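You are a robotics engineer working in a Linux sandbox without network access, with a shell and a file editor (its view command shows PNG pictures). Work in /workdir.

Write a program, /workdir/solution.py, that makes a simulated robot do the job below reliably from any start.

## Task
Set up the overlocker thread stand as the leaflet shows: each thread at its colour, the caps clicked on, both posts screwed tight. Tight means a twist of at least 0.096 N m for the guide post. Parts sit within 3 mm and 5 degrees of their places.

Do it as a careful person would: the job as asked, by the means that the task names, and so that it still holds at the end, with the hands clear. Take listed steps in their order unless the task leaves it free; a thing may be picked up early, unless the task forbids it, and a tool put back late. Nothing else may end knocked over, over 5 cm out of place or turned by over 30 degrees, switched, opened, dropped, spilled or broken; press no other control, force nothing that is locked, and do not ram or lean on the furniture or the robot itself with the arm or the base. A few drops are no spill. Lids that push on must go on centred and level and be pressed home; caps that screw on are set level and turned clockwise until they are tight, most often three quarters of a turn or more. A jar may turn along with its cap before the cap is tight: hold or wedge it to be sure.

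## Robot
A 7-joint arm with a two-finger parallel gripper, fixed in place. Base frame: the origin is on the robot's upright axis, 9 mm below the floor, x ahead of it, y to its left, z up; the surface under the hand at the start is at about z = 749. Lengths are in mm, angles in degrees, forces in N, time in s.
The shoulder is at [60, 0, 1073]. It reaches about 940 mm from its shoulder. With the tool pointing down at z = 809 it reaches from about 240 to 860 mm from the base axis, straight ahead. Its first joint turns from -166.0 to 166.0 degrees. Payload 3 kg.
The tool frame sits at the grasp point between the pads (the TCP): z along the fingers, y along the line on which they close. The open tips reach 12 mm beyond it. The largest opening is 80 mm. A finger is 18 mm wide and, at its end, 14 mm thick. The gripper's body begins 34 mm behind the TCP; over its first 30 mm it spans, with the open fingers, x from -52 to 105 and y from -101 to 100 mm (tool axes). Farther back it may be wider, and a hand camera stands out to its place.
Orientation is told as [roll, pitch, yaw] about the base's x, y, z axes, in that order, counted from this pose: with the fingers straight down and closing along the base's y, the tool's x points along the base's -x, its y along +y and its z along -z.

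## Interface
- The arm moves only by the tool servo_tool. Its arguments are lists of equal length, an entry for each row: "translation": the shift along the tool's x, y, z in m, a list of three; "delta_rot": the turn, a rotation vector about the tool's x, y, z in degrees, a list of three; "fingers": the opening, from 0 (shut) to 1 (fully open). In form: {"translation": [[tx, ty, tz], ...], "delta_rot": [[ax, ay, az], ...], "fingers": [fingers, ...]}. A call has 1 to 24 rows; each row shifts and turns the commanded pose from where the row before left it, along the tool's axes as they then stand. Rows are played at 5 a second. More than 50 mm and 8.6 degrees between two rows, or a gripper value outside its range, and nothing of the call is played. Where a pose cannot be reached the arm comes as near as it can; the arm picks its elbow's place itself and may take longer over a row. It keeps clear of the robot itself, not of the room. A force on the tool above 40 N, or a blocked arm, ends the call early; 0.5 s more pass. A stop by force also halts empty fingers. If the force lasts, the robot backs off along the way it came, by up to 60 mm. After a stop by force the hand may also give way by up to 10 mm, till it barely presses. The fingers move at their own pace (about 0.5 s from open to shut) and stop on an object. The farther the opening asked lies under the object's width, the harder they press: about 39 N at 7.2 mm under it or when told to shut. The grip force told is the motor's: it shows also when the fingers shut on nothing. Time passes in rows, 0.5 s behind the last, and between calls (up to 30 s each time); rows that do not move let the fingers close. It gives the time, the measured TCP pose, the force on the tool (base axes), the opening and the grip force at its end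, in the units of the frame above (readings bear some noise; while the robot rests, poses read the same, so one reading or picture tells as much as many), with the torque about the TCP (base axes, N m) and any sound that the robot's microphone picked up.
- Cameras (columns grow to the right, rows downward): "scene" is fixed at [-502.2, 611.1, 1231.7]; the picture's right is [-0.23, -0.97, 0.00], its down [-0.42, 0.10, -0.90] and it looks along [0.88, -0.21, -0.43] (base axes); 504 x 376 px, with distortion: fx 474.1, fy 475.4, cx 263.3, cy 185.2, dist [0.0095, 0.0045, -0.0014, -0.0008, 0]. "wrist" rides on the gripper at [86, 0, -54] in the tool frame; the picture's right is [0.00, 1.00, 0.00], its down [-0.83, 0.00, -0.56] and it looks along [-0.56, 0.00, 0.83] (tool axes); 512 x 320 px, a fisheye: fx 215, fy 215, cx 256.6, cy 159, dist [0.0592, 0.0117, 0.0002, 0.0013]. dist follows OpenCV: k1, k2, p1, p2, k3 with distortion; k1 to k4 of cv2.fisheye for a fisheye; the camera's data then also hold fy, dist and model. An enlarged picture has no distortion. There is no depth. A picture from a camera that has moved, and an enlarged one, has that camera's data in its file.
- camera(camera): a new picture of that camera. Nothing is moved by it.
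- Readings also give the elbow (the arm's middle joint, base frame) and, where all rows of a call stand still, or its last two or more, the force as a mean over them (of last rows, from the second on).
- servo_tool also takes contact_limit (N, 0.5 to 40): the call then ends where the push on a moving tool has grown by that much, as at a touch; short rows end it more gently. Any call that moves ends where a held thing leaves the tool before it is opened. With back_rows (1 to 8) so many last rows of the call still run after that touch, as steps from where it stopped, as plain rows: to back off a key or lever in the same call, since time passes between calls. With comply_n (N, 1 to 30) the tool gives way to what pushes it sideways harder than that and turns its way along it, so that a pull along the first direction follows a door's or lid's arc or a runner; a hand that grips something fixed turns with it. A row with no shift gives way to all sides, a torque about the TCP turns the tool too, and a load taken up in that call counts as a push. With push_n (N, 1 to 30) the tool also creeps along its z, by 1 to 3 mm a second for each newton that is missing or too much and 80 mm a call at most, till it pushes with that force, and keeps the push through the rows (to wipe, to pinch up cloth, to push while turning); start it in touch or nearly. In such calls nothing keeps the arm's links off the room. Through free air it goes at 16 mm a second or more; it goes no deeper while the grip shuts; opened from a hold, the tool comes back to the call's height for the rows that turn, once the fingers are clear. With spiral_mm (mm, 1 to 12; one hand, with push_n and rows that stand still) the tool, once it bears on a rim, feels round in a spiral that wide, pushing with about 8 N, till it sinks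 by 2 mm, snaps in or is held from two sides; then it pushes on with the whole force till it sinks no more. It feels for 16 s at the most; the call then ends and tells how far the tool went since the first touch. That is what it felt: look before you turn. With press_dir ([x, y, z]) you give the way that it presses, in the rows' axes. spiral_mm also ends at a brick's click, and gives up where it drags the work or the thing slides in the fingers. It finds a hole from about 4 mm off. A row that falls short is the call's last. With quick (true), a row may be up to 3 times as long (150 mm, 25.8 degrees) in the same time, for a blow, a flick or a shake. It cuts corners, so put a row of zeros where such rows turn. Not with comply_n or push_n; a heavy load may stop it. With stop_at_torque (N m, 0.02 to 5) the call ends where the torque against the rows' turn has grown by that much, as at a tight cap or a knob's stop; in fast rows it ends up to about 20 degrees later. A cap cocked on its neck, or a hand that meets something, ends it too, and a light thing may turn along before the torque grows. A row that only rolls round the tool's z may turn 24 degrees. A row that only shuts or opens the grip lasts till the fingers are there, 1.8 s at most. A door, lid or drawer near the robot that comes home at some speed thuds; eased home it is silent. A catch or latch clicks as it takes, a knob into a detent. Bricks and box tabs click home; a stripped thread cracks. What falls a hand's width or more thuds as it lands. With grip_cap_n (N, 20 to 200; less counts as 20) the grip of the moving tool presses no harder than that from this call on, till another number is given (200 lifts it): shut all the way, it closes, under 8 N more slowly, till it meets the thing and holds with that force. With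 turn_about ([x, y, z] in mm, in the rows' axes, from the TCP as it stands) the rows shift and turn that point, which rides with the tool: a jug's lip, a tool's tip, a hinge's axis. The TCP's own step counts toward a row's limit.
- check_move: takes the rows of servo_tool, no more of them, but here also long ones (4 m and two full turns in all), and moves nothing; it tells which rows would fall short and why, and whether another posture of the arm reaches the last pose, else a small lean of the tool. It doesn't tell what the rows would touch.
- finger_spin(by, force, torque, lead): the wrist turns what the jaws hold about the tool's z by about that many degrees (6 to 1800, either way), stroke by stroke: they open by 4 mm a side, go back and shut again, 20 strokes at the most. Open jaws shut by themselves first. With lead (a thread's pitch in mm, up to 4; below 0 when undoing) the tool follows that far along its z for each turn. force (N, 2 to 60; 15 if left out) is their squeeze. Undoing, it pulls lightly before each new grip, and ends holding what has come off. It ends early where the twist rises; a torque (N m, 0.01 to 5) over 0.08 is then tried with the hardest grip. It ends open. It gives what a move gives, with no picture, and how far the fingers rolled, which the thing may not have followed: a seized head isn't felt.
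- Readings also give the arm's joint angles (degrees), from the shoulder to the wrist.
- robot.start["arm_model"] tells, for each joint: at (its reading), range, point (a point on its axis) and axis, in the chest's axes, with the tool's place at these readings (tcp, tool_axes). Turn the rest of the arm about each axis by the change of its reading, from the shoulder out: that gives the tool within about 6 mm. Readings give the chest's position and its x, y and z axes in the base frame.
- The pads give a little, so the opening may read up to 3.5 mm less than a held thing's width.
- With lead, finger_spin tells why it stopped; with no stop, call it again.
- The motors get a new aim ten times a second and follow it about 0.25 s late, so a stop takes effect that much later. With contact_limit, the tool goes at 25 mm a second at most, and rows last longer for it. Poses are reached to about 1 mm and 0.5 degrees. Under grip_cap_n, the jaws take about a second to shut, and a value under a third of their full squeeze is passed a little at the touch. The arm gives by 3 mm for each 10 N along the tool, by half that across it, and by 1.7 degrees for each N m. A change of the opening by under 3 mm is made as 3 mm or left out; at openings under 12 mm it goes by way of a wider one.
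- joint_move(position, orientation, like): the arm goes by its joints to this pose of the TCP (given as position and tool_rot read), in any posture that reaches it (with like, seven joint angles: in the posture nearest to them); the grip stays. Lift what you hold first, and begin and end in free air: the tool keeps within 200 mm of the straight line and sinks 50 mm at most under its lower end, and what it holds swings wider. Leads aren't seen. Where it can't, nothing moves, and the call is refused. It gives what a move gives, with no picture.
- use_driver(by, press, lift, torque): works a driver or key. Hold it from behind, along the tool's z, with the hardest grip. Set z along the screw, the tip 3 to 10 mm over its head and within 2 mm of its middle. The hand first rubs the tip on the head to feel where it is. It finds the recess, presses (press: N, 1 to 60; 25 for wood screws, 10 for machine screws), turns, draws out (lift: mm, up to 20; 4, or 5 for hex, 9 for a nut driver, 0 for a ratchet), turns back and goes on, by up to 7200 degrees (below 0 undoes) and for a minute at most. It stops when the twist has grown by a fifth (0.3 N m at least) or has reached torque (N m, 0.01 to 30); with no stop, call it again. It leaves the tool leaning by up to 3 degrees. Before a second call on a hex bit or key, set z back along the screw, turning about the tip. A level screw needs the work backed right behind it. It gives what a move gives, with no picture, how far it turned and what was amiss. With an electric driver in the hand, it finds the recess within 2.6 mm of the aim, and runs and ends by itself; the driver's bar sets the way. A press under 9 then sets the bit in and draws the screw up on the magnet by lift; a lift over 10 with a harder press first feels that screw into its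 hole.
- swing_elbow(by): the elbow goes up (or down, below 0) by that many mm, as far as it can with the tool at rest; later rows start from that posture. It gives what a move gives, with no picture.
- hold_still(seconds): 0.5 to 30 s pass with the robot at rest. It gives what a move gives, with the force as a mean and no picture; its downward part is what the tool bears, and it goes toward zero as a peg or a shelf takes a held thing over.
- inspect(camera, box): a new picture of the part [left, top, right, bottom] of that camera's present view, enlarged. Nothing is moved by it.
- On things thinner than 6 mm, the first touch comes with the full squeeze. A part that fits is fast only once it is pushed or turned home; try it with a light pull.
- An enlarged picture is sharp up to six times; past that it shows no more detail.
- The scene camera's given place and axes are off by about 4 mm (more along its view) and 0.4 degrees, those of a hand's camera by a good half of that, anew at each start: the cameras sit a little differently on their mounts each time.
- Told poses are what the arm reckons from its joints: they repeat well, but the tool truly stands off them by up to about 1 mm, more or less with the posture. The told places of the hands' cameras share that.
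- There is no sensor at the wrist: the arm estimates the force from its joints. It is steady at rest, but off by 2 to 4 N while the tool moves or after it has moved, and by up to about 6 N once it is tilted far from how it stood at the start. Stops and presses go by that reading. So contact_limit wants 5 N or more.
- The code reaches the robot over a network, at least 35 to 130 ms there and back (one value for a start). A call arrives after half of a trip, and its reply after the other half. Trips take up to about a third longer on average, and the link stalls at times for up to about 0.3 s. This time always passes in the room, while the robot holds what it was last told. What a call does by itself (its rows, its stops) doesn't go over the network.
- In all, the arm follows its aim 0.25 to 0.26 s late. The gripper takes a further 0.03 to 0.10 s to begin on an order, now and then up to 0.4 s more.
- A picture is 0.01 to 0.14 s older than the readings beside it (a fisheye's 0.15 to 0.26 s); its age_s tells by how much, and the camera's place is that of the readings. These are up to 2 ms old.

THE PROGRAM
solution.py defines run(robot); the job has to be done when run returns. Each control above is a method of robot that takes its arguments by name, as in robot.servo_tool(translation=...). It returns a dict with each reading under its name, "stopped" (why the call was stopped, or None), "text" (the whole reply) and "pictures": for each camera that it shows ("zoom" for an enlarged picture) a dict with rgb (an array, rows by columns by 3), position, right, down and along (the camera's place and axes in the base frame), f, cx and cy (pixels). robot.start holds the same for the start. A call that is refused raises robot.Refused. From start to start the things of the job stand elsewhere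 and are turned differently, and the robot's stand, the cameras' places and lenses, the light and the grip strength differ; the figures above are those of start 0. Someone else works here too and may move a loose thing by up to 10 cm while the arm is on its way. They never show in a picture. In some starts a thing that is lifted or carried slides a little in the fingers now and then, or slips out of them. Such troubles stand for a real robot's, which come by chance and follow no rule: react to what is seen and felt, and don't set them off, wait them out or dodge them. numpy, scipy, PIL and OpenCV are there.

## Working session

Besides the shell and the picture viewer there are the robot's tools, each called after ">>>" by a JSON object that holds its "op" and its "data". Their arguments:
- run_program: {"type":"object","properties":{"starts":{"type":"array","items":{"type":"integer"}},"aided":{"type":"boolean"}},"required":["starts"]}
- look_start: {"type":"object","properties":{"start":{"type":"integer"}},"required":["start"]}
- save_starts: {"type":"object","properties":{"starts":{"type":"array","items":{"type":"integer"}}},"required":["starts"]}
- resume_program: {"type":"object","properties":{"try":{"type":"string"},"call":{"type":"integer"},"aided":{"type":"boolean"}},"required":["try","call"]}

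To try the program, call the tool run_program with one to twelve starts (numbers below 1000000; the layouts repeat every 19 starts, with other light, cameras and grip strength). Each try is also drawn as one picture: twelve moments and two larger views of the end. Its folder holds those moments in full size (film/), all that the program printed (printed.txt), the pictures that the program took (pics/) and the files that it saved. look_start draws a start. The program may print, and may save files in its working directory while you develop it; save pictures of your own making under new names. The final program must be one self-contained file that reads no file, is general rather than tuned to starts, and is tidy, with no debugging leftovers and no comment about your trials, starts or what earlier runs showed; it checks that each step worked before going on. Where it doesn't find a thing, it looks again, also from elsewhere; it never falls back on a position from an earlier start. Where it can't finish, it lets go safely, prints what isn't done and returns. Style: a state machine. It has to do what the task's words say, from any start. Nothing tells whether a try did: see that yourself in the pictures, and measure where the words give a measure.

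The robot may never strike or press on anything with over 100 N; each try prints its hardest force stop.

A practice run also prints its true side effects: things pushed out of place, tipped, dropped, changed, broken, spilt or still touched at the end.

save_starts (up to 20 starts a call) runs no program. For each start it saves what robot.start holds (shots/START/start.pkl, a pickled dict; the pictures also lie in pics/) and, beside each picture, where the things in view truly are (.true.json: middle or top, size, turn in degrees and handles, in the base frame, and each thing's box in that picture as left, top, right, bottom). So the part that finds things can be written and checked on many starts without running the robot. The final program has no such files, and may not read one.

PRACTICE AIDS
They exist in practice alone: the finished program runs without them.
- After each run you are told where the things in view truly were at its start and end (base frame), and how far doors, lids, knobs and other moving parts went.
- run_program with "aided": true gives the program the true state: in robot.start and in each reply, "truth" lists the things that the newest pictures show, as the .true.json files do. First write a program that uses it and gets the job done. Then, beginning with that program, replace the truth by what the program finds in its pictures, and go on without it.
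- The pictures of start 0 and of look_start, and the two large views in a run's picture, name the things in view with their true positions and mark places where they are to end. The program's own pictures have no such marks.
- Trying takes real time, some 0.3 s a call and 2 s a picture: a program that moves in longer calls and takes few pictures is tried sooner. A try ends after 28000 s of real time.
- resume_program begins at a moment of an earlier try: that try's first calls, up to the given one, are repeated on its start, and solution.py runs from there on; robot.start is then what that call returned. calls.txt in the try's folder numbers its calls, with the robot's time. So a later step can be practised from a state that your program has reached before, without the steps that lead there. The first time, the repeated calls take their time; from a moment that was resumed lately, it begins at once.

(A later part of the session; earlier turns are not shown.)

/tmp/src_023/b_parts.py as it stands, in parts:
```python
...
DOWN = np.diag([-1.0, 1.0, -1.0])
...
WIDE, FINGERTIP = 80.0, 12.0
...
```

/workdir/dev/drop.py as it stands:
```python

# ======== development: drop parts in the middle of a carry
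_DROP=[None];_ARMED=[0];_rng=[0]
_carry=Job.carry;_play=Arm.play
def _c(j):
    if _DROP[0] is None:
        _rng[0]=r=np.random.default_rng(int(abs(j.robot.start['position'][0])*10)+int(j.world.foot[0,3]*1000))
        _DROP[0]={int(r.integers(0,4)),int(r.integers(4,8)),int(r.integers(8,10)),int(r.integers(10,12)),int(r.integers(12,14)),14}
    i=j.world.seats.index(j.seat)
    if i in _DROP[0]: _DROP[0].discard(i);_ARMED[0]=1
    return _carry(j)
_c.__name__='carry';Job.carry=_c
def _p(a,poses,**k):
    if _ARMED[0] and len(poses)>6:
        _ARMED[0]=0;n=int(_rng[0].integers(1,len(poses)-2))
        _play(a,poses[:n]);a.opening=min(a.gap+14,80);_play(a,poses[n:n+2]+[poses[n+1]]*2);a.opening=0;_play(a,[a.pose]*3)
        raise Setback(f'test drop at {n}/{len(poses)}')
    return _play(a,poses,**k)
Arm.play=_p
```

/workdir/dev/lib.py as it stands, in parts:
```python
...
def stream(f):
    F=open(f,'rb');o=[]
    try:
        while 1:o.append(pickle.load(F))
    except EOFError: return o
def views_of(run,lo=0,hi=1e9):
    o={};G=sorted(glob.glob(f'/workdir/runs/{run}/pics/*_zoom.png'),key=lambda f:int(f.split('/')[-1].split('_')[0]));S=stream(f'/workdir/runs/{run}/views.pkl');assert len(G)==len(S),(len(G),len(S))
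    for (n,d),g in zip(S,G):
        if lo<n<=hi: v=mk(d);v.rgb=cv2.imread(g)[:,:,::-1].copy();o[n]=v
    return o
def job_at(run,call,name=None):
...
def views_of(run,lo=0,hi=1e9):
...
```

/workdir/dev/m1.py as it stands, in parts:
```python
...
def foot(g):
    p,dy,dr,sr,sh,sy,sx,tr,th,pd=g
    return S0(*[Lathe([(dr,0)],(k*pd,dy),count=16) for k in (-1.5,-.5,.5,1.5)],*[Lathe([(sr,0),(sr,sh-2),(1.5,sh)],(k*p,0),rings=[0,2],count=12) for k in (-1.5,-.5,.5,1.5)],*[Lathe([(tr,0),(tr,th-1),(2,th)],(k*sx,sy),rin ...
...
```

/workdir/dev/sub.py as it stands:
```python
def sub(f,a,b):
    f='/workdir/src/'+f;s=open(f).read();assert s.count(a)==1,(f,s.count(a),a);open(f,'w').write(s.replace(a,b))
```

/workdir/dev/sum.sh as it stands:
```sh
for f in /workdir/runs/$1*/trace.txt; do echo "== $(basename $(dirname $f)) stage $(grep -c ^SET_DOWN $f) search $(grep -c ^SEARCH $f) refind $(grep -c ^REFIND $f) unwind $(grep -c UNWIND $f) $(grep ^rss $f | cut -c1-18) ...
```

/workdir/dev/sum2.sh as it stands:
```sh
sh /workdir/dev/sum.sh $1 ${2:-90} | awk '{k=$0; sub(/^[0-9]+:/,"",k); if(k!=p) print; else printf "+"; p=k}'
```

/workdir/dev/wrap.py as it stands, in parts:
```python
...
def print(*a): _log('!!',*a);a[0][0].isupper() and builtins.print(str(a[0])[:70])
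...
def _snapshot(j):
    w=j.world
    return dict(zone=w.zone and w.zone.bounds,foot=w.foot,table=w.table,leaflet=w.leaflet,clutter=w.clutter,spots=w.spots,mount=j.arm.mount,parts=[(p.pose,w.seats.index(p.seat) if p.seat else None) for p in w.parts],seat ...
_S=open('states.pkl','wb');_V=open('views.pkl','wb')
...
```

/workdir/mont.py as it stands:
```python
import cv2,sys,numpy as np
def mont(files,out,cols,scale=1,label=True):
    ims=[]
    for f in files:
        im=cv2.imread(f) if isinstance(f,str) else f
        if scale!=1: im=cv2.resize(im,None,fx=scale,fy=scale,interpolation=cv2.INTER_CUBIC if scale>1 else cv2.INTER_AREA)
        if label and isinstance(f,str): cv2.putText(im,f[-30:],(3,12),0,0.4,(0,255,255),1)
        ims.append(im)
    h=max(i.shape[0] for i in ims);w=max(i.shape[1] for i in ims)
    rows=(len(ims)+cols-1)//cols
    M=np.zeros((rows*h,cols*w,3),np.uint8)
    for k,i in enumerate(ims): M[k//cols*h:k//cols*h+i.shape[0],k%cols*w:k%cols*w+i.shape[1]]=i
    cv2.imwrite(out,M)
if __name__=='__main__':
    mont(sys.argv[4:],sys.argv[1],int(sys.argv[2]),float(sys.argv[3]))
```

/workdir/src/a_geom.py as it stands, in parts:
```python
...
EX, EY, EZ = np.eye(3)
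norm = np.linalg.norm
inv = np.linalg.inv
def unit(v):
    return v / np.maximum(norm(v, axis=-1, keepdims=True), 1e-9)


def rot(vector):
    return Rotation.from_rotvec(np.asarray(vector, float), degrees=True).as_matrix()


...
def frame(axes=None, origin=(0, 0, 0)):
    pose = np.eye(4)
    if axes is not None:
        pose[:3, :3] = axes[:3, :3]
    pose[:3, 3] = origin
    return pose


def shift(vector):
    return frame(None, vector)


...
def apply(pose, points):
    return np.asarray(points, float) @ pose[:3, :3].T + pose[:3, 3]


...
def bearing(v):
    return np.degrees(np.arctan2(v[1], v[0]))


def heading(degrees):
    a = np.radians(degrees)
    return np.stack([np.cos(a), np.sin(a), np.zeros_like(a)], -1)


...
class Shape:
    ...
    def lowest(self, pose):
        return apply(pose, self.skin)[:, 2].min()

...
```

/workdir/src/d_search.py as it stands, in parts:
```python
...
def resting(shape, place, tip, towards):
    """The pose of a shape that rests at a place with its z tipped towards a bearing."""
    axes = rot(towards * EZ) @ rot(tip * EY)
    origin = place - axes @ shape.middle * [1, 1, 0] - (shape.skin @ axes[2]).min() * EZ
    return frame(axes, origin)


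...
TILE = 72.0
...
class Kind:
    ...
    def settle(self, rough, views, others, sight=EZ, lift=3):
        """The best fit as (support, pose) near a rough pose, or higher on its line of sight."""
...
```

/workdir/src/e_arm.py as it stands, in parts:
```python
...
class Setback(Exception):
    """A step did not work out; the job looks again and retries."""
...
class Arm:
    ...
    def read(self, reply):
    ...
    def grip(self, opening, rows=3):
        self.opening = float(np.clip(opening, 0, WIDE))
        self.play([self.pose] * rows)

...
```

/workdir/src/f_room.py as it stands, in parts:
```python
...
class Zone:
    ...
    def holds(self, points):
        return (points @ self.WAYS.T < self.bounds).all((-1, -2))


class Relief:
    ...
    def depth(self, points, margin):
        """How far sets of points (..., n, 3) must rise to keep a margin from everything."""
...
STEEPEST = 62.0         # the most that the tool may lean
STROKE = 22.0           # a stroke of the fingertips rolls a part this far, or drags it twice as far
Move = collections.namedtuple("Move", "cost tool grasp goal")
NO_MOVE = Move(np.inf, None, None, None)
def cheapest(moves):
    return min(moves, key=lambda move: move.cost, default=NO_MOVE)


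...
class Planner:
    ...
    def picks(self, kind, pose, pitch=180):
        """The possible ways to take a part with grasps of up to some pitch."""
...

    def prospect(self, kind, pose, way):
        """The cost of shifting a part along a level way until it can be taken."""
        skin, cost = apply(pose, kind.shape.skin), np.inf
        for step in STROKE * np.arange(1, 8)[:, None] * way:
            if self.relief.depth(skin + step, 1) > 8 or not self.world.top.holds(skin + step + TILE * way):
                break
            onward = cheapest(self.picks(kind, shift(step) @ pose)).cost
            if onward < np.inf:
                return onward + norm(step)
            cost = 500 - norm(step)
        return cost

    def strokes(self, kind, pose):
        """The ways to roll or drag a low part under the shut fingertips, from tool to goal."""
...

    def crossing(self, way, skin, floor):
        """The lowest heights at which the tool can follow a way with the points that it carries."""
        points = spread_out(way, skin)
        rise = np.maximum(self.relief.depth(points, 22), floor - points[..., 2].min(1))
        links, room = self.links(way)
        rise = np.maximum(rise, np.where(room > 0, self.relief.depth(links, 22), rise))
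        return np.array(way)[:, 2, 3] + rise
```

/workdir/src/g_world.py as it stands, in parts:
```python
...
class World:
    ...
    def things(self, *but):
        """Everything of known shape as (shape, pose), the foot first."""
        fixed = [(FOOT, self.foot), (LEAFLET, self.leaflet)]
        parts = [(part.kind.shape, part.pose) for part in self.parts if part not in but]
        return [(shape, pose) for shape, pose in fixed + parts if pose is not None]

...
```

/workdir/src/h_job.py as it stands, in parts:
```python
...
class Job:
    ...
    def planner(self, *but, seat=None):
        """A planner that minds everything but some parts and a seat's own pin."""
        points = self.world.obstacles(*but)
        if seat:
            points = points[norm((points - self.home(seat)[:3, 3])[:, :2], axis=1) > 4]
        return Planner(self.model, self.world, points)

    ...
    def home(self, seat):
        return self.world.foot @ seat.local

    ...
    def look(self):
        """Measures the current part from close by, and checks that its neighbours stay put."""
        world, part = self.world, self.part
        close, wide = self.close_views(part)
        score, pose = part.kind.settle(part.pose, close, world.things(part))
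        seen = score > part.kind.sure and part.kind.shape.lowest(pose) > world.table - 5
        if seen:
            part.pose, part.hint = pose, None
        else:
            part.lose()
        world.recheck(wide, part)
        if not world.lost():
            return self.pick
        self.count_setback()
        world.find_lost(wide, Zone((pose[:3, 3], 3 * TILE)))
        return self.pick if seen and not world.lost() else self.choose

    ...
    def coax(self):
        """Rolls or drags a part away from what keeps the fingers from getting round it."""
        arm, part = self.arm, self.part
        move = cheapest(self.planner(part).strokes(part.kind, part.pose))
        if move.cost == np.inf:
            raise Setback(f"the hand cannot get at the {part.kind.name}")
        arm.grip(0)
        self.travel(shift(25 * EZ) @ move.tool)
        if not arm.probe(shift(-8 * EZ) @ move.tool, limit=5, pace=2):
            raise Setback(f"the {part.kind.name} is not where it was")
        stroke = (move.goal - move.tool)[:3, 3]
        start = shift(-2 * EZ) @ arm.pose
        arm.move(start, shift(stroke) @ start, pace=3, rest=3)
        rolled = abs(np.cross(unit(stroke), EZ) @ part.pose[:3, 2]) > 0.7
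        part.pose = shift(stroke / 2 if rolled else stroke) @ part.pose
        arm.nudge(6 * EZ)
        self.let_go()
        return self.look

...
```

View /tmp/a.png

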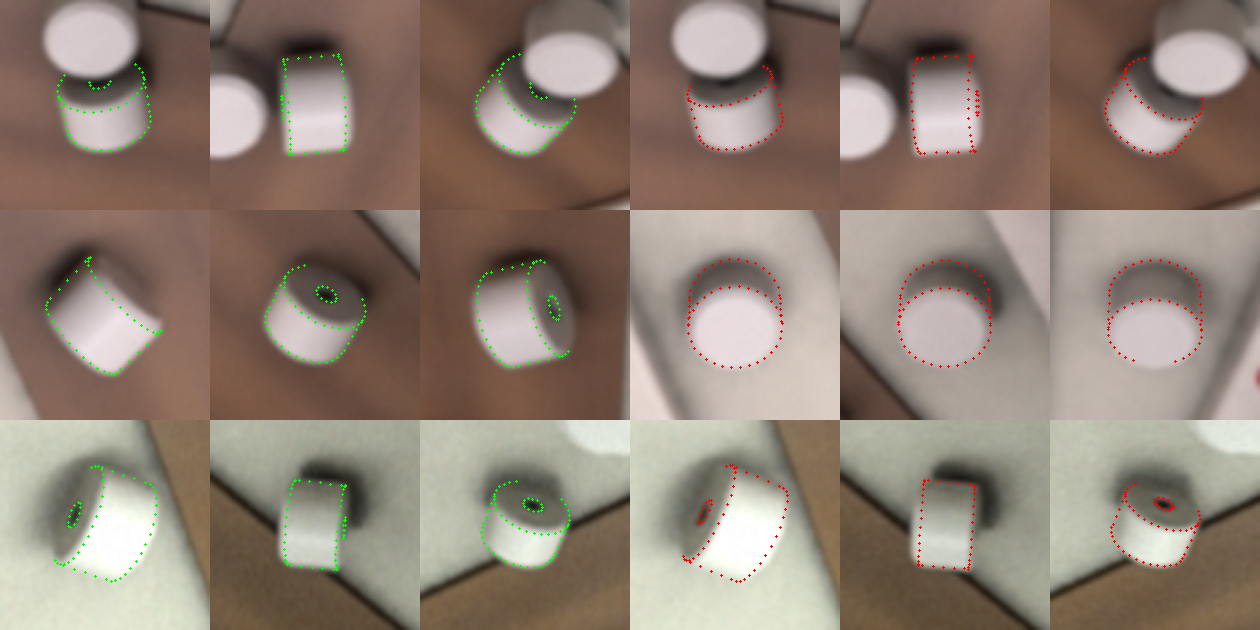

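```bash
cd /workdir && cat > dev/t26.py <<'E'
# close look scores
exec(open('dev/lib.py').read())
o={}
for run in sys.argv[1:]:
    S=stream(f'runs/{run}/states.pkl');V=views_of(run)
    for (n,d),(n2,d2) in zip(S,S[1:]):
        if n=='look':
            j=job_at(run,d['call'],'look');p=j.part;w=j.world;W=[v for c,v in V.items() if d['call']<c<=d2['call']]
            s,q=p.kind.settle(p.pose,W[::2],w.things(p))
            for v in W: v.cache={}
            key=p.kind.name[-4:]+('U' if q[2,2]>.7 else 'L' if q[2,2]>-.7 else 'D')+('' if n2=='pick' else '-no')
            o.setdefault(key,[]).append((int(s*100),int(p.kind.shape.lowest(q)-w.table),run[1:3]+run[-2:],d['call']))
for k,x in sorted(o.items()): print(k,len(x),*(sorted(x)[-3:] if 'no' in k else sorted(x)[:3]),'low',min(a[1] for a in x))
E
python dev/t26.py 019_start11 019_start13 019_start31 023_start37 018_start24 018_start25 > /tmp/o1 & python dev/t26.py 019_start33 023_start23 023_start34 023_start35 018_start26 > /tmp/o2; wait; cat /tmp/o1 /tmp/o2
```

```text
 barU 4 (86, 13, '1825', 735) (91, 12, '1824', 711) (91, 13, '1911', 842) low 6
capL 3 (88, 5, '1931', 689) (90, 0, '1913', 838) (91, 5, '1913', 739) low 0
capU 27 (0, -5, '1913', 708) (89, 5, '1913', 599) (90, 0, '1931', 509) low -5
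capU-no 4 (94, 5, '1931', 642) (97, 5, '1931', 624) (98, 5, '1913', 581) low 5
coneL 10 (82, 0, '2337', 435) (85, 0, '2337', 290) (85, 0, '2337', 305) low 0
coneL-no 3 (21, -4, '2337', 336) (21, 0, '2337', 273) (22, -5, '2337', 368) low -5
coneU 28 (79, 0, '1931', 175) (80, 0, '1911', 108) (81, 0, '1931', 71) low 0
coneU-no 3 (0, -3, '2337', 376) (12, 5, '2337', 392) (26, -3, '2337', 384) low -3
postL 5 (0, -4, '1913', 1105) (0, -2, '1913', 1135) (0, 0, '1913', 1083) low -4
postL-no 2 (0, -4, '1913', 1116) (0, -2, '1913', 1011) low -4
postU 9 (89, 5, '1825', 661) (90, 5, '1913', 973) (91, 5, '1824', 638) low 0
readL 9 (77, 6, '1931', 388) (81, -1, '1825', 323) (81, 0, '1913', 418) low -1
readU 20 (92, 5, '1913', 345) (92, 5, '1931', 352) (92, 6, '1931', 247) low 0
 barU 3 (75, 4, '2323', 1036) (86, 13, '2323', 1004) (89, 13, '1826', 729) low 4
capD 4 (95, 6, '2334', 658) (96, 0, '2335', 630) (96, 18, '2323', 788) low 0
capL 5 (86, -1, '1933', 785) (90, 0, '2323', 732) (93, 6, '2334', 684) low -1
capL-no 6 (33, 7, '2335', 936) (34, 1, '2323', 817) (69, -1, '1933', 722) low -1
capU 23 (0, -1, '2335', 673) (91, 0, '2334', 628) (93, 0, '1933', 582) low -1
capU-no 15 (36, -1, '2335', 1113) (40, -11, '2335', 711) (51, 5, '2334', 758) low -11
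coneL 1 (90, 5, '2334', 216) low 5
coneU 24 (81, 5, '2323', 180) (82, 0, '2334', 69) (82, 0, '2334', 179) low 0
postL 9 (77, 1, '2334', 900) (83, 0, '2334', 959) (84, 0, '2334', 948) low 0
postU 8 (88, 0, '1826', 691) (92, 5, '1826', 654) (92, 5, '2323', 901) low 0
readL 14 (74, 0, '2323', 474) (81, 0, '2323', 422) (82, -1, '2323', 372) low -1
readU 20 (91, 5, '1933', 355) (92, 6, '2335', 251) (93, 6, '2335', 361) low 0
```

```bash
cd /workdir && cat > /tmp/e.py <<'E'
exec(open('dev/sub.py').read())
s=open('src/f_room.py').read()
a=s.index('    def prospect(');b=s.index('    def crossing(')
s=s[:a]+'''    def stroke(self, kind, pose, way):
        """The best way to roll or drag a part along under the shut fingertips, from tool to goal."""
        skin, lying = apply(pose, kind.shape.skin), abs(pose[2, 2]) < 0.5
        rolls = lying and abs(way @ pose[:3, 2]) < 0.5
        ends = []
        for share in (1, 0.5, 1.5) if lying else (1,):
            top = apply(pose, share * kind.shape.middle)
            top[2] = skin[norm((skin - top)[:, :2], axis=1) < (6 if lying else 15), 2].max()
            for spin, pitch in itertools.product(range(0, 360, 90 if rolls else 30), range(-45, 46, 15)):
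                if rolls and spin % 180 == 0 and abs(pitch) > 15:
                    continue
                axes = rot((bearing(way) + spin) * EZ) @ DOWN @ rot(pitch * EY)
                lead = np.rint(way @ axes) * (8, 11, 0) * rolls
                edge = np.array([0 if lead[0] else -9 * np.sign(pitch), 0, FINGERTIP])
                ends += [frame(axes, top - axes @ (edge + lead)),
                         frame(axes, top - axes @ (edge - lead) + (2 * norm(lead) or STROKE) * way)]
            costs = self.costs(ends, 0, self.table).reshape(-1, 2).mean(1)
            if costs.min() < np.inf:
                return Move(costs.min(), ends[2 * costs.argmin()], None, ends[2 * costs.argmin() + 1])
        return NO_MOVE

    def way_out(self, kind, pose):
        """The first stroke, with its direction, that brings a low part to where it can be taken."""
        skin, ways = apply(pose, kind.shape.skin), heading(bearing(pose[:3, 2]) + np.array([0, 90]))
        fringe, closed = {(0, 0): (0, None)}, set()
        while fringe and len(closed) < 150 and np.ptp(skin[:, 2]) < 70:
            cell = min(fringe, key=lambda key: fringe[key][0])
            (cost, first), offset = fringe.pop(cell), STROKE * (cell @ ways)
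            closed.add(cell)
            if self.picks(kind, shift(offset) @ pose):
                return first
            for step in ((1, 0), (-1, 0), (0, 1), (0, -1)):
                way, onward = step @ ways, (cell[0] + step[0], cell[1] + step[1])
                moved = skin + offset + STROKE * way
                if (onward not in closed and self.relief.depth(moved, 1) < 8
                        and self.world.top.holds(moved + TILE * way)):
                    move = self.stroke(kind, shift(offset) @ pose, way)
                    if cost + 40 + move.cost < fringe.get(onward, NO_MOVE)[0]:
                        fringe[onward] = cost + 40 + move.cost, first or (move, way)
        return None

'''+s[b:]
open('src/f_room.py','w').write(s)
sub('f_room.py','''# a stroke of the fingertips rolls a part this far, or drags it twice as far''','''# about how far a stroke of the fingertips rolls or drags a part''')
sub('h_job.py','''        move = cheapest(self.planner(part).strokes(part.kind, part.pose))
        if move.cost == np.inf:
            raise Setback(f"the hand cannot get at the {part.kind.name}")
        arm.grip(0)''','''        plan = self.planner(part).way_out(part.kind, part.pose)
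        if not plan:
            raise Setback(f"the hand cannot get at the {part.kind.name}")
        move, way = plan
        self.world.shunned.append(move.tool)
        arm.grip(0)''')
sub('h_job.py','''        stroke = (move.goal - move.tool)[:3, 3]
        start = shift(-2 * EZ) @ arm.pose
        arm.move(start, shift(stroke) @ start, pace=3, rest=3)
        rolled = abs(np.cross(unit(stroke), EZ) @ part.pose[:3, 2]) > 0.7
        part.pose = shift(stroke / 2 if rolled else stroke) @ part.pose
''','''        start = shift(-2 * EZ) @ arm.pose
        arm.move(start, shift((move.goal - move.tool)[:3, 3]) @ start, pace=3, rest=3)
        part.pose = shift(0.85 * STROKE * way) @ part.pose
''')
sub('h_job.py','seen = score > part.kind.sure and','seen = score > 0.65 and')
E
python /tmp/e.py; cat > dev/t27.py <<'E'
exec(open('dev/lib.py').read())
def chain(j,pose,n=16):
    p=j.part;pl=j.planner(p);o='';j.world.shunned=[]
    for _ in range(n):
        if pl.picks(p.kind,pose): return o+' ok'
        r=pl.way_out(p.kind,pose)
        if not r: return o+' STUCK'
        j.world.shunned.append(r[0].tool)
        o+=f' {(bearing(r[1])-bearing(pose[:3,2]))%360:.0f}:{r[0].cost:.0f}';pose=shift(20*r[1])@pose
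    return o+' LONG'
if __name__=='__main__':
  for run,c in (('023_start34',908),('023_start34',923),('023_start37',219)):
    j=job_at(run,c,'coax');t=time.time();print(chain(j,j.part.pose),f'{time.time()-t:.0f}s',flush=True)
E
timeout 570 python dev/t27.py
```

```text
 180:44 90:54 180:15 90:9 180:10 180:25 ok 25s
 STUCK 1s
 ok 0s
```

```bash
cd /workdir && cat > /tmp/e.py <<'E'
s=open('src/f_room.py').read()
a=s.index('    def stroke(');b=s.index('    def way_out(')
s=s[:a]+'''    def stroke(self, kind, pose, way):
        """The best way to roll or drag a part along under the shut fingertips, from tool to goal."""
        skin, lying = apply(pose, kind.shape.skin), abs(pose[2, 2]) < 0.5
        rolls = lying and abs(way @ pose[:3, 2]) < 0.5
        stances = [rot((bearing(way) + spin) * EZ) @ DOWN @ rot(pitch * EY)
                   for spin in range(0, 360, 90 if rolls else 30) for pitch in range(-45, 46, 15)
                   if not rolls or spin % 180 or abs(pitch) < 20]
        for lead, share in itertools.product((1, 0) if rolls else (0,), (1, 0.6, 1.4) if lying else (1,)):
            top = apply(pose, share * kind.shape.middle)
            top[2] = skin[norm((skin - top)[:, :2], axis=1) < (6 if lying else 15), 2].max()
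            ends = []
            for axes in stances:
                half = np.rint(way @ axes) * (8, 11, 0) * rolls     # from the tips' middle to their rim
                touch = np.array([0 if half[0] else -9 * np.sign(axes[2, 0].round(3)), 0, FINGERTIP])
                gain = (1 + lead) * norm(half) if rolls else STROKE
                ends += [frame(axes, top - axes @ (touch + lead * half)),
                         frame(axes, top - axes @ (touch - half) + gain * way)]
            costs = self.costs(ends, 0, self.table).reshape(-1, 2).mean(1)
            if costs.min() < np.inf:
                return Move(costs.min(), ends[2 * costs.argmin()], None, ends[2 * costs.argmin() + 1])
        return NO_MOVE

'''+s[b:]
open('src/f_room.py','w').write(s)
E
python /tmp/e.py; timeout 200 python dev/t27.py
cat > dev/t28.py <<'E'
# Monte Carlo: fallen parts near the foot
__name__='x';exec(open('dev/t27.py').read())
rng=np.random.default_rng(1);seat=int(sys.argv[1])
for run in sys.argv[3:]:
    S=stream(f'runs/{run}/states.pkl');c=[d['call'] for n,d in S if n=='pick' and d['seat']==seat]
    if not c: continue
    j=job_at(run,c[0],'pick');p=j.part;w=j.world;a,b=p.pose[:3,3].copy(),j.home(j.seat)[:3,3];R=j.planner(p).relief;res=[];t=time.time()
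    while len(res)<int(sys.argv[2]):
        q=a+rng.random()*(b-a)+rng.normal(size=3)*90;q[2]=w.table
        pose=resting(p.kind.shape,q,p.kind.lying,rng.random()*360);sk=apply(pose,p.kind.shape.skin)
        if R.depth(sk,0)>0 or not w.top.holds(sk) or apply(inv(w.leaflet),q)[2]<0: continue
        res.append(chain(j,pose))
        if not res[-1].endswith('ok'): res[-1]+=f' {apply(inv(w.foot),q).round()} {(bearing(pose[:3,2])-bearing(w.foot[:3,0]))%180:.0f} L{apply(inv(w.leaflet),q)[2]:.0f}'
    print(run,res.count(' ok'),[f'{r.count(":")}'+r[r.rfind(':')+1:].lstrip('0123456789') for r in res if r!=' ok'],f'{time.time()-t:.0f}s',flush=True)
E
(timeout 360 python dev/t28.py 13 16 018_start24 018_start25 018_start26 023_start23 & timeout 360 python dev/t28.py 13 16 018_start46 018_start48 023_start34 019_start11; wait)
```

```text
 STUCK 1s
 90:21 180:33 90:24 180:10 90:34 180:15 ok 14s
 ok 0s
018_start46 16 [] 6s
018_start24 15 ['2 ok'] 7s
018_start48 16 [] 6s
018_start25 16 [] 7s
023_start34 15 ['1 ok'] 7s
018_start26 15 ['0 STUCK [-175.  578.  -17.] 169 L327'] 6s
023_start23 14 ['1 ok', '2 ok'] 8s
019_start11 15 ['3 ok'] 10s
```

```bash
cd /workdir && sed -i 's/(1, 0.6, 1.4)/(1, 0.5, 1.5)/' src/f_room.py && timeout 200 python dev/t27.py; cat dev/resume.py | cut -c1-220; cat dev/build.sh; echo "023_start34 923 coax 14" > dev/resume.txt; sh dev/build.sh dev/wrap.py dev/resume.py; sed -n 921,925p runs/023_start34/calls.txt | cut -c1-100
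```

```text
 180:44 90:54 180:15 90:9 180:10 180:25 ok 22s
 90:16 180:18 90:24 180:10 90:22 180:5 ok 14s
 ok 0s

# ======== development: take up an earlier try
def run(robot):
    rn,call,name,stop=open('/workdir/dev/resume.txt').read().split()
    now=dict(robot.start);old=pickle.load(open(f'/workdir/runs/{rn}/start.pkl','rb'));pickle.dump(old,open('start.pkl','wb'))
    F=open(f'/workdir/runs/{rn}/states.pkl','rb')
    while 1:
        n,d=pickle.load(F)
        if d['call']>=int(call):break
    R=_R(robot);R.start=old;j=Job(R);w=j.world;j.arm.read(now);_N[0]=int(call)
    for k in 'foot table leaflet clutter spots'.split(): setattr(w,k,d[k])
    j.arm.mount=d['mount']
    for p,(pose,s) in zip(w.parts,d['parts']):
        p.pose=pose
        if pose is None: p.hint=d['tool'][:3,3]
        if s is not None: w.seats[s].fill(p)
    for s,(f,dn) in zip(w.seats,d['seats']): s.fast,s.done=f,dn
    j.part=None if d['part'] is None else w.parts[d['part']];j.seat=None if d['seat'] is None else w.seats[d['seat']]
    j.grasp=d['grasp'] and Grasp(*d['grasp']);j.origin=j.arm.pose
    if j.grasp: j.arm.opening=0
    w.zone=Zone.__new__(Zone);w.zone.bounds=d['zone']
    w.top=Zone((np.vstack([apply(p,s.skin[::9]) for s,p in w.things() if s is not LEAFLET]),TILE),(w.spots[0],TILE))
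    j.find_foot=getattr(j,name);ch=j.choose
    def choose():
        if sum(s.done for s in w.seats)>=int(stop): return None
        return ch()
    j.choose=choose
    try: j.run()
    except Exception: _log(traceback.format_exc());raise
cd /workdir; cat src/[a-h]_*.py "$@" > solution.py; python3 -c "import runpy,os;os.chdir('/tmp');runpy.run_path('/workdir/solution.py')"
921 1750.8 s servo_tool
922 1750.9 s inspect
923 1751.0 s inspect
924 1755.7 s servo_tool
925 1756.9 s servo_tool
```

>>> {"op": "resume_program", "data": {"try": "023_start34", "call": 923}}

```text
start 34: the program ran to its end; ended at 2276 s after 216 calls; force stops 0; side effects: none; picture: runs/024_start34/film.png
truly, at the start (base frame, mm): thread stand foot middle [487.0, 503.0, 806.0], turned -53.0 degrees; grey centring cone middle [841.0, 260.0, 764.0], turned -13.0 degrees; overlocker cone middle [291.0, 566.0, 795.0], turned 48.0 degrees; grey centring cone middle [635.0, 367.0, 765.0], turned -151.0 degrees; overlocker cone middle [241.0, 623.0, 795.0], turned -39.0 degrees; grey centring cone middle [739.0, 283.0, 765.0], turned 109.0 degrees; overlocker cone middle [333.0, 658.0, 795.0], turned -39.0 degrees; grey centring cone middle [799.0, 193.0, 762.0], turned -36.0 degrees; overlocker cone middle [48.0, 729.0, 766.0], turned -131.0 degrees; thread guide bar middle [622.0, 192.0, 761.0], turned -39.0 degrees; white spindle cap middle [96.0, 678.0, 756.0], turned 137.0 degrees; white spindle cap middle [198.0, 673.0, 757.0], turned -15.0 degrees; white spindle cap middle [183.0, 521.0, 757.0], turned 178.0 degrees; white spindle cap middle [238.0, 516.0, 757.0], turned -39.0 degrees; guide post middle [701.0, 369.0, 843.0], turned -39.0 degrees; guide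 post middle [779.0, 306.0, 843.0], turned -39.0 degrees
truly, at the end (base frame, mm): thread stand foot middle [487.0, 503.0, 806.0], turned -53.0 degrees; overlocker cone middle [425.0, 579.0, 807.0], turned -64.0 degrees; overlocker cone middle [462.0, 527.0, 807.0], turned -12.0 degrees; overlocker cone middle [503.0, 473.0, 807.0], turned 33.0 degrees; overlocker cone middle [543.0, 421.0, 807.0], turned -172.0 degrees; thread guide bar middle [620.0, 175.0, 761.0], turned -36.0 degrees; white spindle cap middle [502.0, 474.0, 865.0], turned 14.0 degrees; white spindle cap middle [463.0, 526.0, 865.0], turned -176.0 degrees; white spindle cap middle [542.0, 421.0, 865.0], turned 5.0 degrees; white spindle cap middle [423.0, 579.0, 865.0], turned -175.0 degrees; guide post middle [484.0, 583.0, 856.0], turned -61.0 degrees; guide post middle [563.0, 478.0, 856.0], turned 68.0 degrees; leaflet middle [730.0, 617.0, 874.0], turned -47.0 degrees; parts board middle [680.0, 257.0, 752.0], turned -36.0 degrees
Not done: guide bar
```

```bash
cd /workdir && grep -v "^CHOOSE\|elbow\|^MAKE\|nudge\|^PICK" runs/024_start34/trace.txt | cut -c1-110 | head -70
```

```text
COAX c923 t1751 r1266 guide post 13 
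   probe True left [0.5 0.3 9.8] F [1.3 0.  0.2]
LOOK c930 t1770 r1280 guide post 13 
COAX c938 t1779 r1289 guide post 13 
   probe True left [-0.1  0.4  9.3] F [0.1 2.  1.3]
LOOK c945 t1803 r1307 guide post 13 
COAX c953 t1812 r1315 guide post 13 
   probe True left [0.4 0.5 7.9] F [-0.3  0.5  1.6]
LOOK c960 t1833 r1330 guide post 13 
COAX c968 t1842 r1339 guide post 13 
   probe True left [-0.1  0.2  9. ] F [-0.1 -0.2  1.3]
LOOK c975 t1868 r1361 guide post 13 
   LOSE guide post [710.2 417.9 748.2] t89.3 [47.1 56.4 50.7 50. ]
   detect guide post True ['0.75 [722.1 431.  748.7] t89.4']
LOOK c983 t1877 r1391 guide post 13 
COAX c991 t1909 r1409 guide post 13 
   probe True left [-0.1  0.6  8.3] F [ 1.6 -0.1  1.7]
LOOK c999 t1928 r1421 guide post 13 
COAX c1007 t1937 r1430 guide post 13 
   probe True left [0.5 0.4 8.5] F [ 0.7  1.8 -0.2]
LOOK c1014 t1956 r1442 guide post 13 
   LOSE guide post [715.1 413.1 748.4] t89.2 [42.  55.1 50.3 44.9]
   detect guide post True ['0.87 [726.2 429.3 748.7] t89.4']
LOOK c1022 t1966 r1459 guide post 13 
COAX c1030 t1984 r1471 guide post 13 
   probe True left [0.5 0.4 8.2] F [0.8 0.  0.2]
LOOK c1037 t2000 r1480 guide post 13 
COAX c1045 t2010 r1489 guide post 13 
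   probe True left [0.1 0.2 8.9] F [ 0.1 -0.1 -1.5]
LOOK c1052 t2031 r1503 guide post 13 
   grasp [738.3 411.9 748.9] t89.5 cost 66 pitch -90 w 15.8 (array([  5.8, -13.8,   0. ]), np.float64(110.8275
   probe False left [ 0.5  0.5 -0.3] F [ 0.7  1.2 -0.9]
   probe True left [-0.5  0.   1.9] F [0.8 1.  1.7]
   gap 14.6 [100.5   0.3  12.8]
SET_DOWN c1072 t2062 r1524 guide post  
   held s1.00 moved 5.1 [105.6  -0.   13.1] [-57.3  -0.   -0.2] 14.6
   held s0.93 moved 0.4 [106.    0.1  13.1] [-57.3  -0.1  -0.3] 14.4
   probe True left [-0.3 -0.5  5.4] F [ 1.  -0.7  1.1]
LOOK c1083 t2083 r1541 guide post 13 
   grasp [872.3 -23.6 748.1] t89.4 cost 39 pitch -60 w 17.0 (array([-26.7, -12.3,   0. ]), np.float64(114.7135
   probe False left [ 0.  -0.6 -0.3] F [ 0.6  0.3 -0.5]
   gap 17.1 [142.1  -1.2  92.1]
CARRY c1099 t2109 r1559 guide post 13 
   held s0.90 moved 1.8 [143.   -0.3  90.9] [-49.8   0.2 -28.4] 17.1
INSERT c1105 t2120 r1569 guide post 13 
   held s0.96 moved 0.4 [143.3  -0.6  90.9] [-49.8   0.2 -28.4] 17.1
   probe False left [ 0.4 -0.   0.5] F [-0.2  5.2 -0.8]
   tip [0.1 0.5] -5.5 guide post
   tip [0.1 0.5] -5.5 guide post
   probe True left [ 0.7 -0.5  5.4] F [ 1.   3.  -0.4]
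VERIFY c1112 t2130 r1581 guide post 13 
   foot s0.89 [ 0.1  0.2 -0. ] 0.01
   rise guide post s0.96 4.5 [-0.  -0.2  4.5] t0.1
SCREW c1120 t2140 r1590 guide post 13 
   grasp [562.9 478.  763.3] t0.1 cost 0 pitch 0 w 17.0 (array([-0.1, -0.1,  0. ]), np.float64(-33.27766282861
   probe False left [-0.1  0.2  0.6] F [0.4 0.1 0.3]
   gap 18.1 [ -0.1   0.2 164.8]
   spin (990.0, '') [562.8 478.3 926.1] [ 0.1  0.9 -1.4]
   spin (446.0, 'the twist at the wrist rose to the torque asked for') [563.1 477.9 925.9] [-0.2  1.2  0.4]
   spin (2.0, 'the twist at the wrist rose to the torque asked for') [563.1 478.  926.1] [0.9 1.5 0.9]
VERIFY c1130 t2264 r1756 guide post 13 
   foot s0.89 [ 0.2 -0.1  0.1] -0.03
   rise guide post s0.95 0.0 [-0.1 -0.4  0. ] t0.1
LEAVE c1138 t2274 r1764 guide post 13 
!! Not done: guide bar
```

```bash
cd /workdir && sed -i 's/mount=j.arm.mount,/mount=j.arm.mount,cast=j.arm.cast,top=w.top and w.top.bounds,/' dev/wrap.py && sed -i "s/j.arm.mount=d\['mount'\]/j.arm.mount=d['mount'];j.arm.cast=d.get('cast')/" dev/resume.py && sh dev/build.sh dev/wrap.py dev/drop.py && echo built
```

```text
built
```

>>> {"op": "run_program", "data": {"starts": [38,41,50,54,59], "aided": true}}

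```text
start 38: the program ran to its end; ended at 2346 s after 1207 calls; force stops 1, the hardest at 70 N; side effects: none; picture: runs/025_start38/film.png
truly, at the start (base frame, mm): thread stand foot middle [347.0, 439.0, 810.0], turned 59.0 degrees; grey centring cone middle [591.0, 183.0, 769.0], turned -163.0 degrees; overlocker cone middle [148.0, 758.0, 798.0], turned -178.0 degrees; grey centring cone middle [604.0, 339.0, 766.0], turned -129.0 degrees; overlocker cone middle [230.0, 703.0, 798.0], turned 110.0 degrees; grey centring cone middle [694.0, 81.0, 769.0], turned -68.0 degrees; overlocker cone middle [272.0, 623.0, 798.0], turned -41.0 degrees; grey centring cone middle [536.0, 305.0, 763.0], turned 41.0 degrees; overlocker cone middle [136.0, 611.0, 798.0], turned 135.0 degrees; thread guide bar middle [565.0, 107.0, 764.0], turned -43.0 degrees; white spindle cap middle [25.0, 614.0, 760.0], turned 125.0 degrees; white spindle cap middle [72.0, 540.0, 760.0], turned 34.0 degrees; white spindle cap middle [110.0, 499.0, 760.0], turned -176.0 degrees; white spindle cap middle [215.0, 546.0, 760.0], turned -12.0 degrees; guide post middle [658.0, 277.0, 847.0], turned -43.0 degrees; guide post middle [731.0, 208.0, 847.0], turned -43.0 degrees
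truly, at the end (base frame, mm): thread stand foot middle [346.0, 439.0, 810.0], turned 59.0 degrees; overlocker cone middle [300.0, 351.0, 810.0], turned 112.0 degrees; overlocker cone middle [333.0, 408.0, 810.0], turned 35.0 degrees; overlocker cone middle [368.0, 465.0, 810.0], turned 36.0 degrees; overlocker cone middle [403.0, 522.0, 810.0], turned -119.0 degrees; thread guide bar middle [403.0, 356.0, 787.0], turned 27.0 degrees; white spindle cap middle [401.0, 522.0, 869.0], turned -10.0 degrees; white spindle cap middle [334.0, 408.0, 869.0], turned -170.0 degrees; white spindle cap middle [368.0, 465.0, 869.0], turned 22.0 degrees; white spindle cap middle [300.0, 352.0, 869.0], turned -47.0 degrees; guide post middle [341.0, 520.0, 859.0], turned 1.0 degrees; guide post middle [273.0, 406.0, 859.0], turned -1.0 degrees; folded blue t-shirt middle [-165.0, 859.0, 776.0], turned -40.0 degrees; yellow t-shirt middle [96.0, 971.0, 777.0], its own corners (two of the hem, then the upper outer ends) [[145.0, 1033.0, 746.0], [103.0, 974.0, 746.0], [-10.0, 1000.0, 746.0], [190.0, 961.0, 746.0]], the middle of its top edge [23.0, 923.0, 750.0], 20% lying open; folded blue t-shirt middle [-161.0, 869.0, 755.0], turned -43.0 degrees; parts board middle [165.0, 609.0, 754.0], turned -41.0 degrees
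Stopping: the guide bar is nowhere to be seen.
Not done: guide bar

start 41: the program ran to its end; ended at 2078 s after 1103 calls; force stops 0; side effects: none; picture: runs/025_start41/film.png
truly, at the start (base frame, mm): thread stand foot middle [480.0, 330.0, 814.0], turned 53.0 degrees; grey centring cone middle [632.0, 255.0, 773.0], turned 115.0 degrees; overlocker cone middle [211.0, 783.0, 774.0], turned 31.0 degrees; grey centring cone middle [661.0, 181.0, 773.0], turned -108.0 degrees; overlocker cone middle [313.0, 529.0, 803.0], turned 28.0 degrees; grey centring cone middle [812.0, 104.0, 770.0], turned 20.0 degrees; overlocker cone middle [359.0, 643.0, 803.0], turned 33.0 degrees; grey centring cone middle [740.0, 223.0, 773.0], turned 88.0 degrees; overlocker cone middle [146.0, 716.0, 773.0], turned 47.0 degrees; thread guide bar middle [597.0, 67.0, 769.0], turned -42.0 degrees; white spindle cap middle [69.0, 590.0, 759.0], turned 26.0 degrees; white spindle cap middle [252.0, 605.0, 765.0], turned -96.0 degrees; white spindle cap middle [273.0, 448.0, 765.0], turned -65.0 degrees; white spindle cap middle [335.0, 459.0, 763.0], turned 121.0 degrees; guide post middle [684.0, 240.0, 851.0], turned -42.0 degrees; guide post middle [759.0, 173.0, 851.0], turned -42.0 degrees
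truly, at the end (base frame, mm): thread stand foot middle [479.0, 331.0, 814.0], turned 53.0 degrees; overlocker cone middle [424.0, 249.0, 815.0], turned 74.0 degrees; overlocker cone middle [464.0, 301.0, 815.0], turned -12.0 degrees; overlocker cone middle [501.0, 354.0, 815.0], turned 25.0 degrees; overlocker cone middle [543.0, 406.0, 815.0], turned -70.0 degrees; thread guide bar middle [515.0, 226.0, 768.0], turned 23.0 degrees; white spindle cap middle [543.0, 407.0, 873.0], turned 69.0 degrees; white spindle cap middle [503.0, 354.0, 873.0], turned -95.0 degrees; white spindle cap middle [423.0, 248.0, 873.0], turned -140.0 degrees; white spindle cap middle [463.0, 301.0, 873.0], turned 15.0 degrees; guide post middle [402.0, 306.0, 863.0], turned -8.0 degrees; guide post middle [482.0, 411.0, 863.0], turned -38.0 degrees; parts board middle [283.0, 583.0, 758.0], turned -48.0 degrees; yellow t-shirt middle [234.0, 968.0, 781.0], its own corners (two of the hem, then the upper outer ends) [[291.0, 1022.0, 751.0], [241.0, 969.0, 751.0], [132.0, 1011.0, 750.0], [325.0, 945.0, 750.0]], the middle of its top edge [155.0, 931.0, 754.0], 20% lying open
Stopping: the guide bar is nowhere to be seen.
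Not done: guide bar

start 50: the program ran to its end; ended at 2070 s after 1109 calls; force stops 1, the hardest at 62 N; side effects: none; picture: runs/025_start50/film.png
truly, at the start (base frame, mm): thread stand foot middle [355.0, 435.0, 814.0], turned -133.0 degrees; grey centring cone middle [551.0, 385.0, 773.0], turned 75.0 degrees; overlocker cone middle [151.0, 733.0, 802.0], turned 114.0 degrees; grey centring cone middle [597.0, 436.0, 773.0], turned 109.0 degrees; overlocker cone middle [192.0, 593.0, 802.0], turned -36.0 degrees; grey centring cone middle [798.0, 279.0, 767.0], turned -18.0 degrees; overlocker cone middle [240.0, 661.0, 802.0], turned 115.0 degrees; grey centring cone middle [673.0, 168.0, 770.0], turned 42.0 degrees; overlocker cone middle [111.0, 651.0, 802.0], turned -36.0 degrees; thread guide bar middle [528.0, 212.0, 768.0], turned -45.0 degrees; white spindle cap middle [7.0, 587.0, 763.0], turned -97.0 degrees; white spindle cap middle [107.0, 578.0, 764.0], turned -96.0 degrees; white spindle cap middle [141.0, 489.0, 764.0], turned 88.0 degrees; white spindle cap middle [235.0, 549.0, 764.0], turned -46.0 degrees; guide post middle [625.0, 380.0, 851.0], turned -45.0 degrees; guide post middle [696.0, 309.0, 851.0], turned -45.0 degrees
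truly, at the end (base frame, mm): thread stand foot middle [356.0, 435.0, 814.0], turned -133.0 degrees; overlocker cone middle [420.0, 512.0, 814.0], turned 83.0 degrees; overlocker cone middle [374.0, 462.0, 814.0], turned -56.0 degrees; overlocker cone middle [328.0, 414.0, 814.0], turned -58.0 degrees; overlocker cone middle [285.0, 366.0, 814.0], turned 38.0 degrees; thread guide bar middle [371.0, 420.0, 953.0], turned -133.0 degrees; white spindle cap middle [419.0, 511.0, 873.0], turned 107.0 degrees; white spindle cap middle [329.0, 414.0, 873.0], turned 168.0 degrees; white spindle cap middle [374.0, 463.0, 873.0], turned 157.0 degrees; white spindle cap middle [285.0, 366.0, 874.0], turned 142.0 degrees; guide post middle [434.0, 452.0, 863.0], turned -59.0 degrees; guide post middle [345.0, 355.0, 863.0], turned -132.0 degrees; parts board middle [601.0, 286.0, 760.0], turned -45.0 degrees; leaflet middle [592.0, 691.0, 882.0], turned -48.0 degrees
The thread stand is set up.

start 54: the program ran to its end; ended at 1571 s after 896 calls; force stops 0; side effects: none; picture: runs/025_start54/film.png
truly, at the start (base frame, mm): thread stand foot middle [396.0, 505.0, 813.0], turned 55.0 degrees; grey centring cone middle [564.0, 368.0, 772.0], turned 28.0 degrees; overlocker cone middle [312.0, 749.0, 801.0], turned -32.0 degrees; grey centring cone middle [715.0, 321.0, 772.0], turned -111.0 degrees; overlocker cone middle [229.0, 672.0, 801.0], turned -48.0 degrees; grey centring cone middle [628.0, 264.0, 772.0], turned -150.0 degrees; overlocker cone middle [325.0, 644.0, 801.0], turned 23.0 degrees; grey centring cone middle [661.0, 212.0, 768.0], turned 25.0 degrees; overlocker cone middle [89.0, 703.0, 801.0], turned -52.0 degrees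; thread guide bar middle [494.0, 240.0, 767.0], turned -46.0 degrees; white spindle cap middle [200.0, 789.0, 763.0], turned 153.0 degrees; white spindle cap middle [132.0, 653.0, 763.0], turned -48.0 degrees; white spindle cap middle [153.0, 611.0, 763.0], turned -66.0 degrees; white spindle cap middle [262.0, 592.0, 763.0], turned -66.0 degrees; guide post middle [595.0, 406.0, 850.0], turned -46.0 degrees; guide post middle [664.0, 334.0, 850.0], turned -46.0 degrees
truly, at the end (base frame, mm): thread stand foot middle [396.0, 505.0, 813.0], turned 55.0 degrees; overlocker cone middle [344.0, 420.0, 813.0], turned -51.0 degrees; overlocker cone middle [383.0, 476.0, 813.0], turned 131.0 degrees; overlocker cone middle [419.0, 528.0, 813.0], turned -6.0 degrees; overlocker cone middle [455.0, 584.0, 813.0], turned -177.0 degrees; thread guide bar middle [494.0, 240.0, 767.0], turned -46.0 degrees; white spindle cap middle [419.0, 530.0, 872.0], turned -34.0 degrees; white spindle cap middle [407.0, 576.0, 779.0], turned 87.0 degrees; white spindle cap middle [381.0, 476.0, 872.0], turned -83.0 degrees; white spindle cap middle [344.0, 421.0, 872.0], turned 131.0 degrees; guide post middle [595.0, 406.0, 850.0], turned -46.0 degrees; guide post middle [664.0, 334.0, 850.0], turned -46.0 degrees; leaflet middle [587.0, 740.0, 880.0], turned -41.0 degrees; parts board middle [218.0, 691.0, 757.0], turned -48.0 degrees
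Stopping: too many attempts failed.
Not done: cap, guide post, guide post, guide bar

start 59: the program ran to its end; ended at 2188 s after 1204 calls; force stops 0; side effects: none; picture: runs/025_start59/film.png
truly, at the start (base frame, mm): thread stand foot middle [506.0, 432.0, 812.0], turned 53.0 degrees; grey centring cone middle [742.0, 330.0, 771.0], turned -102.0 degrees; overlocker cone middle [415.0, 775.0, 801.0], turned 89.0 degrees; grey centring cone middle [697.0, 219.0, 771.0], turned 34.0 degrees; overlocker cone middle [383.0, 626.0, 801.0], turned 50.0 degrees; grey centring cone middle [646.0, 262.0, 771.0], turned 42.0 degrees; overlocker cone middle [336.0, 706.0, 801.0], turned 42.0 degrees; grey centring cone middle [765.0, 220.0, 771.0], turned -153.0 degrees; overlocker cone middle [250.0, 832.0, 771.0], turned 37.0 degrees; thread guide bar middle [619.0, 132.0, 767.0], turned -56.0 degrees; white spindle cap middle [264.0, 689.0, 763.0], turned 38.0 degrees; white spindle cap middle [252.0, 625.0, 763.0], turned 34.0 degrees; white spindle cap middle [287.0, 599.0, 763.0], turned -57.0 degrees; white spindle cap middle [319.0, 520.0, 763.0], turned -2.0 degrees; guide post middle [745.0, 279.0, 849.0], turned -56.0 degrees; guide post middle [802.0, 197.0, 849.0], turned -56.0 degrees
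truly, at the end (base frame, mm): thread stand foot middle [524.0, 404.0, 812.0], turned 62.0 degrees; overlocker cone middle [480.0, 313.0, 813.0], turned 106.0 degrees; overlocker cone middle [515.0, 373.0, 814.0], turned 8.0 degrees; overlocker cone middle [545.0, 430.0, 813.0], turned 156.0 degrees; overlocker cone middle [576.0, 488.0, 813.0], turned 88.0 degrees; thread guide bar middle [802.0, -25.0, 753.0], turned 147.0 degrees; white spindle cap middle [482.0, 314.0, 871.0], turned -170.0 degrees; white spindle cap middle [513.0, 372.0, 871.0], turned -38.0 degrees; white spindle cap middle [544.0, 430.0, 871.0], turned 121.0 degrees; white spindle cap middle [576.0, 488.0, 871.0], turned 140.0 degrees; guide post middle [486.0, 355.0, 774.0], turned -135.0 degrees; guide post middle [453.0, 367.0, 862.0], turned -59.0 degrees; parts board middle [346.0, 673.0, 756.0], turned -57.0 degrees; folded blue t-shirt middle [110.0, 1033.0, 779.0], turned -57.0 degrees; folded blue t-shirt middle [116.0, 1042.0, 757.0], turned -60.0 degrees
Stopping: the guide post is nowhere to be seen.
Not done: guide post, guide bar
```

```bash
cd /workdir; sh dev/sum2.sh 025; for s in 38 50; do grep -B7 -A2 STOP runs/025_start$s/trace.txt | cut -c1-110; done
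```

```text
== 025_start38 stage 2 search 7 refind 0 unwind 0 rss 296 cpu 683.92
57:!! carry: test drop at 10/35
88:!! pick: the centring cone is not where it was
163:!! carry: test drop at 11/16
251:!! carry: test drop at 2/19
338:!! carry: test drop at 19/28
355:   STOP stopped in row 1: the force on the tool passed its limit at 70 N (the readings
356:!! pick: the fingers closed to 0 mm, not on the cap
405:!! insert: the cap does not find its pin
450:!! carry: test drop at 18/28
507:!! carry: test drop at 20/32
== 025_start41 stage 4 search 6 refind 0 unwind 1 rss 302 cpu 355.58
58:!! carry: test drop at 31/34
198:!! carry: test drop at 31/39
255:!! carry: test drop at 1/28
333:!! pick: the fingers met something on their way down
+350:!! carry: test drop at 30/34
362:!! pick: the fingers met something on their way down
457:!! carry: test drop at 2/37
492:!! carry: test drop at 18/26
== 025_start50 stage 3 search 6 refind 0 unwind 0 rss 332 cpu 460.96
59:!! carry: test drop at 19/28
167:!! carry: test drop at 7/18
229:   STOP stopped in row 2: the force on the tool passed its limit at 62 N (the readings
232:!! carry: test drop at 11/24
348:!! carry: stopped in row 6: the held thing left the tool; the commanded pose is now th
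409:!! carry: test drop at 11/24
478:!! carry: test drop at 3/37
== 025_start54 stage 1 search 5 refind 0 unwind 0 rss 304 cpu 297.85
60:!! carry: test drop at 8/32
152:!! carry: test drop at 11/14
250:!! carry: test drop at 17/23
297:!! pick: the cap is not where it was
356:!! carry: test drop at 11/18
368:!! coax: the hand cannot get at the cap
++++++++++++== 025_start59 stage 8 search 6 refind 0 unwind 0 rss 303 cpu 809.02
19:!! carry: test drop at 8/18
194:!! carry: test drop at 3/33
276:!! carry: test drop at 18/33
353:!! pick: the cap is not where it was
367:!! carry: test drop at 3/23
449:!! carry: test drop at 19/24
490:!! insert: the guide post does not find its pin
560:!! set_down: stopped in row 6: the held thing left the tool; the commanded pose is now
   detect cap True ['0.56 [271.5 506.  757.6] t83.2']
CHOOSE c771 t1367 r1454 cap 11 
LOOK c771 t1367 r1455 cap 11 
PICK c779 t1391 r1470 cap 11 
   grasp [271.6 506.5 758. ] t83.0 cost 69 pitch 90 w 27.8 (array([-15.5,   5.7,   0. ]), np.float64(134.64817
   probe True left [-0.   0.   4.1] F [-1.2  0.2  2.3]
   nudge [0.  0.  1.5] 774.7 [-1.8 -0.7  1.5] 
   STOP stopped in row 1: the force on the tool passed its limit at 70 N (the readings are from after the stop
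!! pick: the fingers closed to 0 mm, not on the cap
RECOVER c786 t1406 r1483 cap  
   foot s0.80 [-0.3 -0.1  0.1] 0.03
   rise green thread s0.94 0.1 [0.2 0.3 0.1] t0.2
CHOOSE c489 t796 r783 green thread 5 
LOOK c489 t796 r785 cap 8 
PICK c497 t809 r793 cap 8 
   grasp [107.6 577.6 755.4] t0.4 cost 0 pitch 0 w 27.8 (array([0.3, 0.3, 0. ]), np.float64(136.74208111136926
   probe False left [-0.   0.4 -0.3] F [-0.8  1.3  0.3]
   STOP stopped in row 2: the force on the tool passed its limit at 62 N (the readings are from after the stop
   gap 26.9 [-0.   0.2 13.2]
CARRY c504 t819 r801 cap 8 
```

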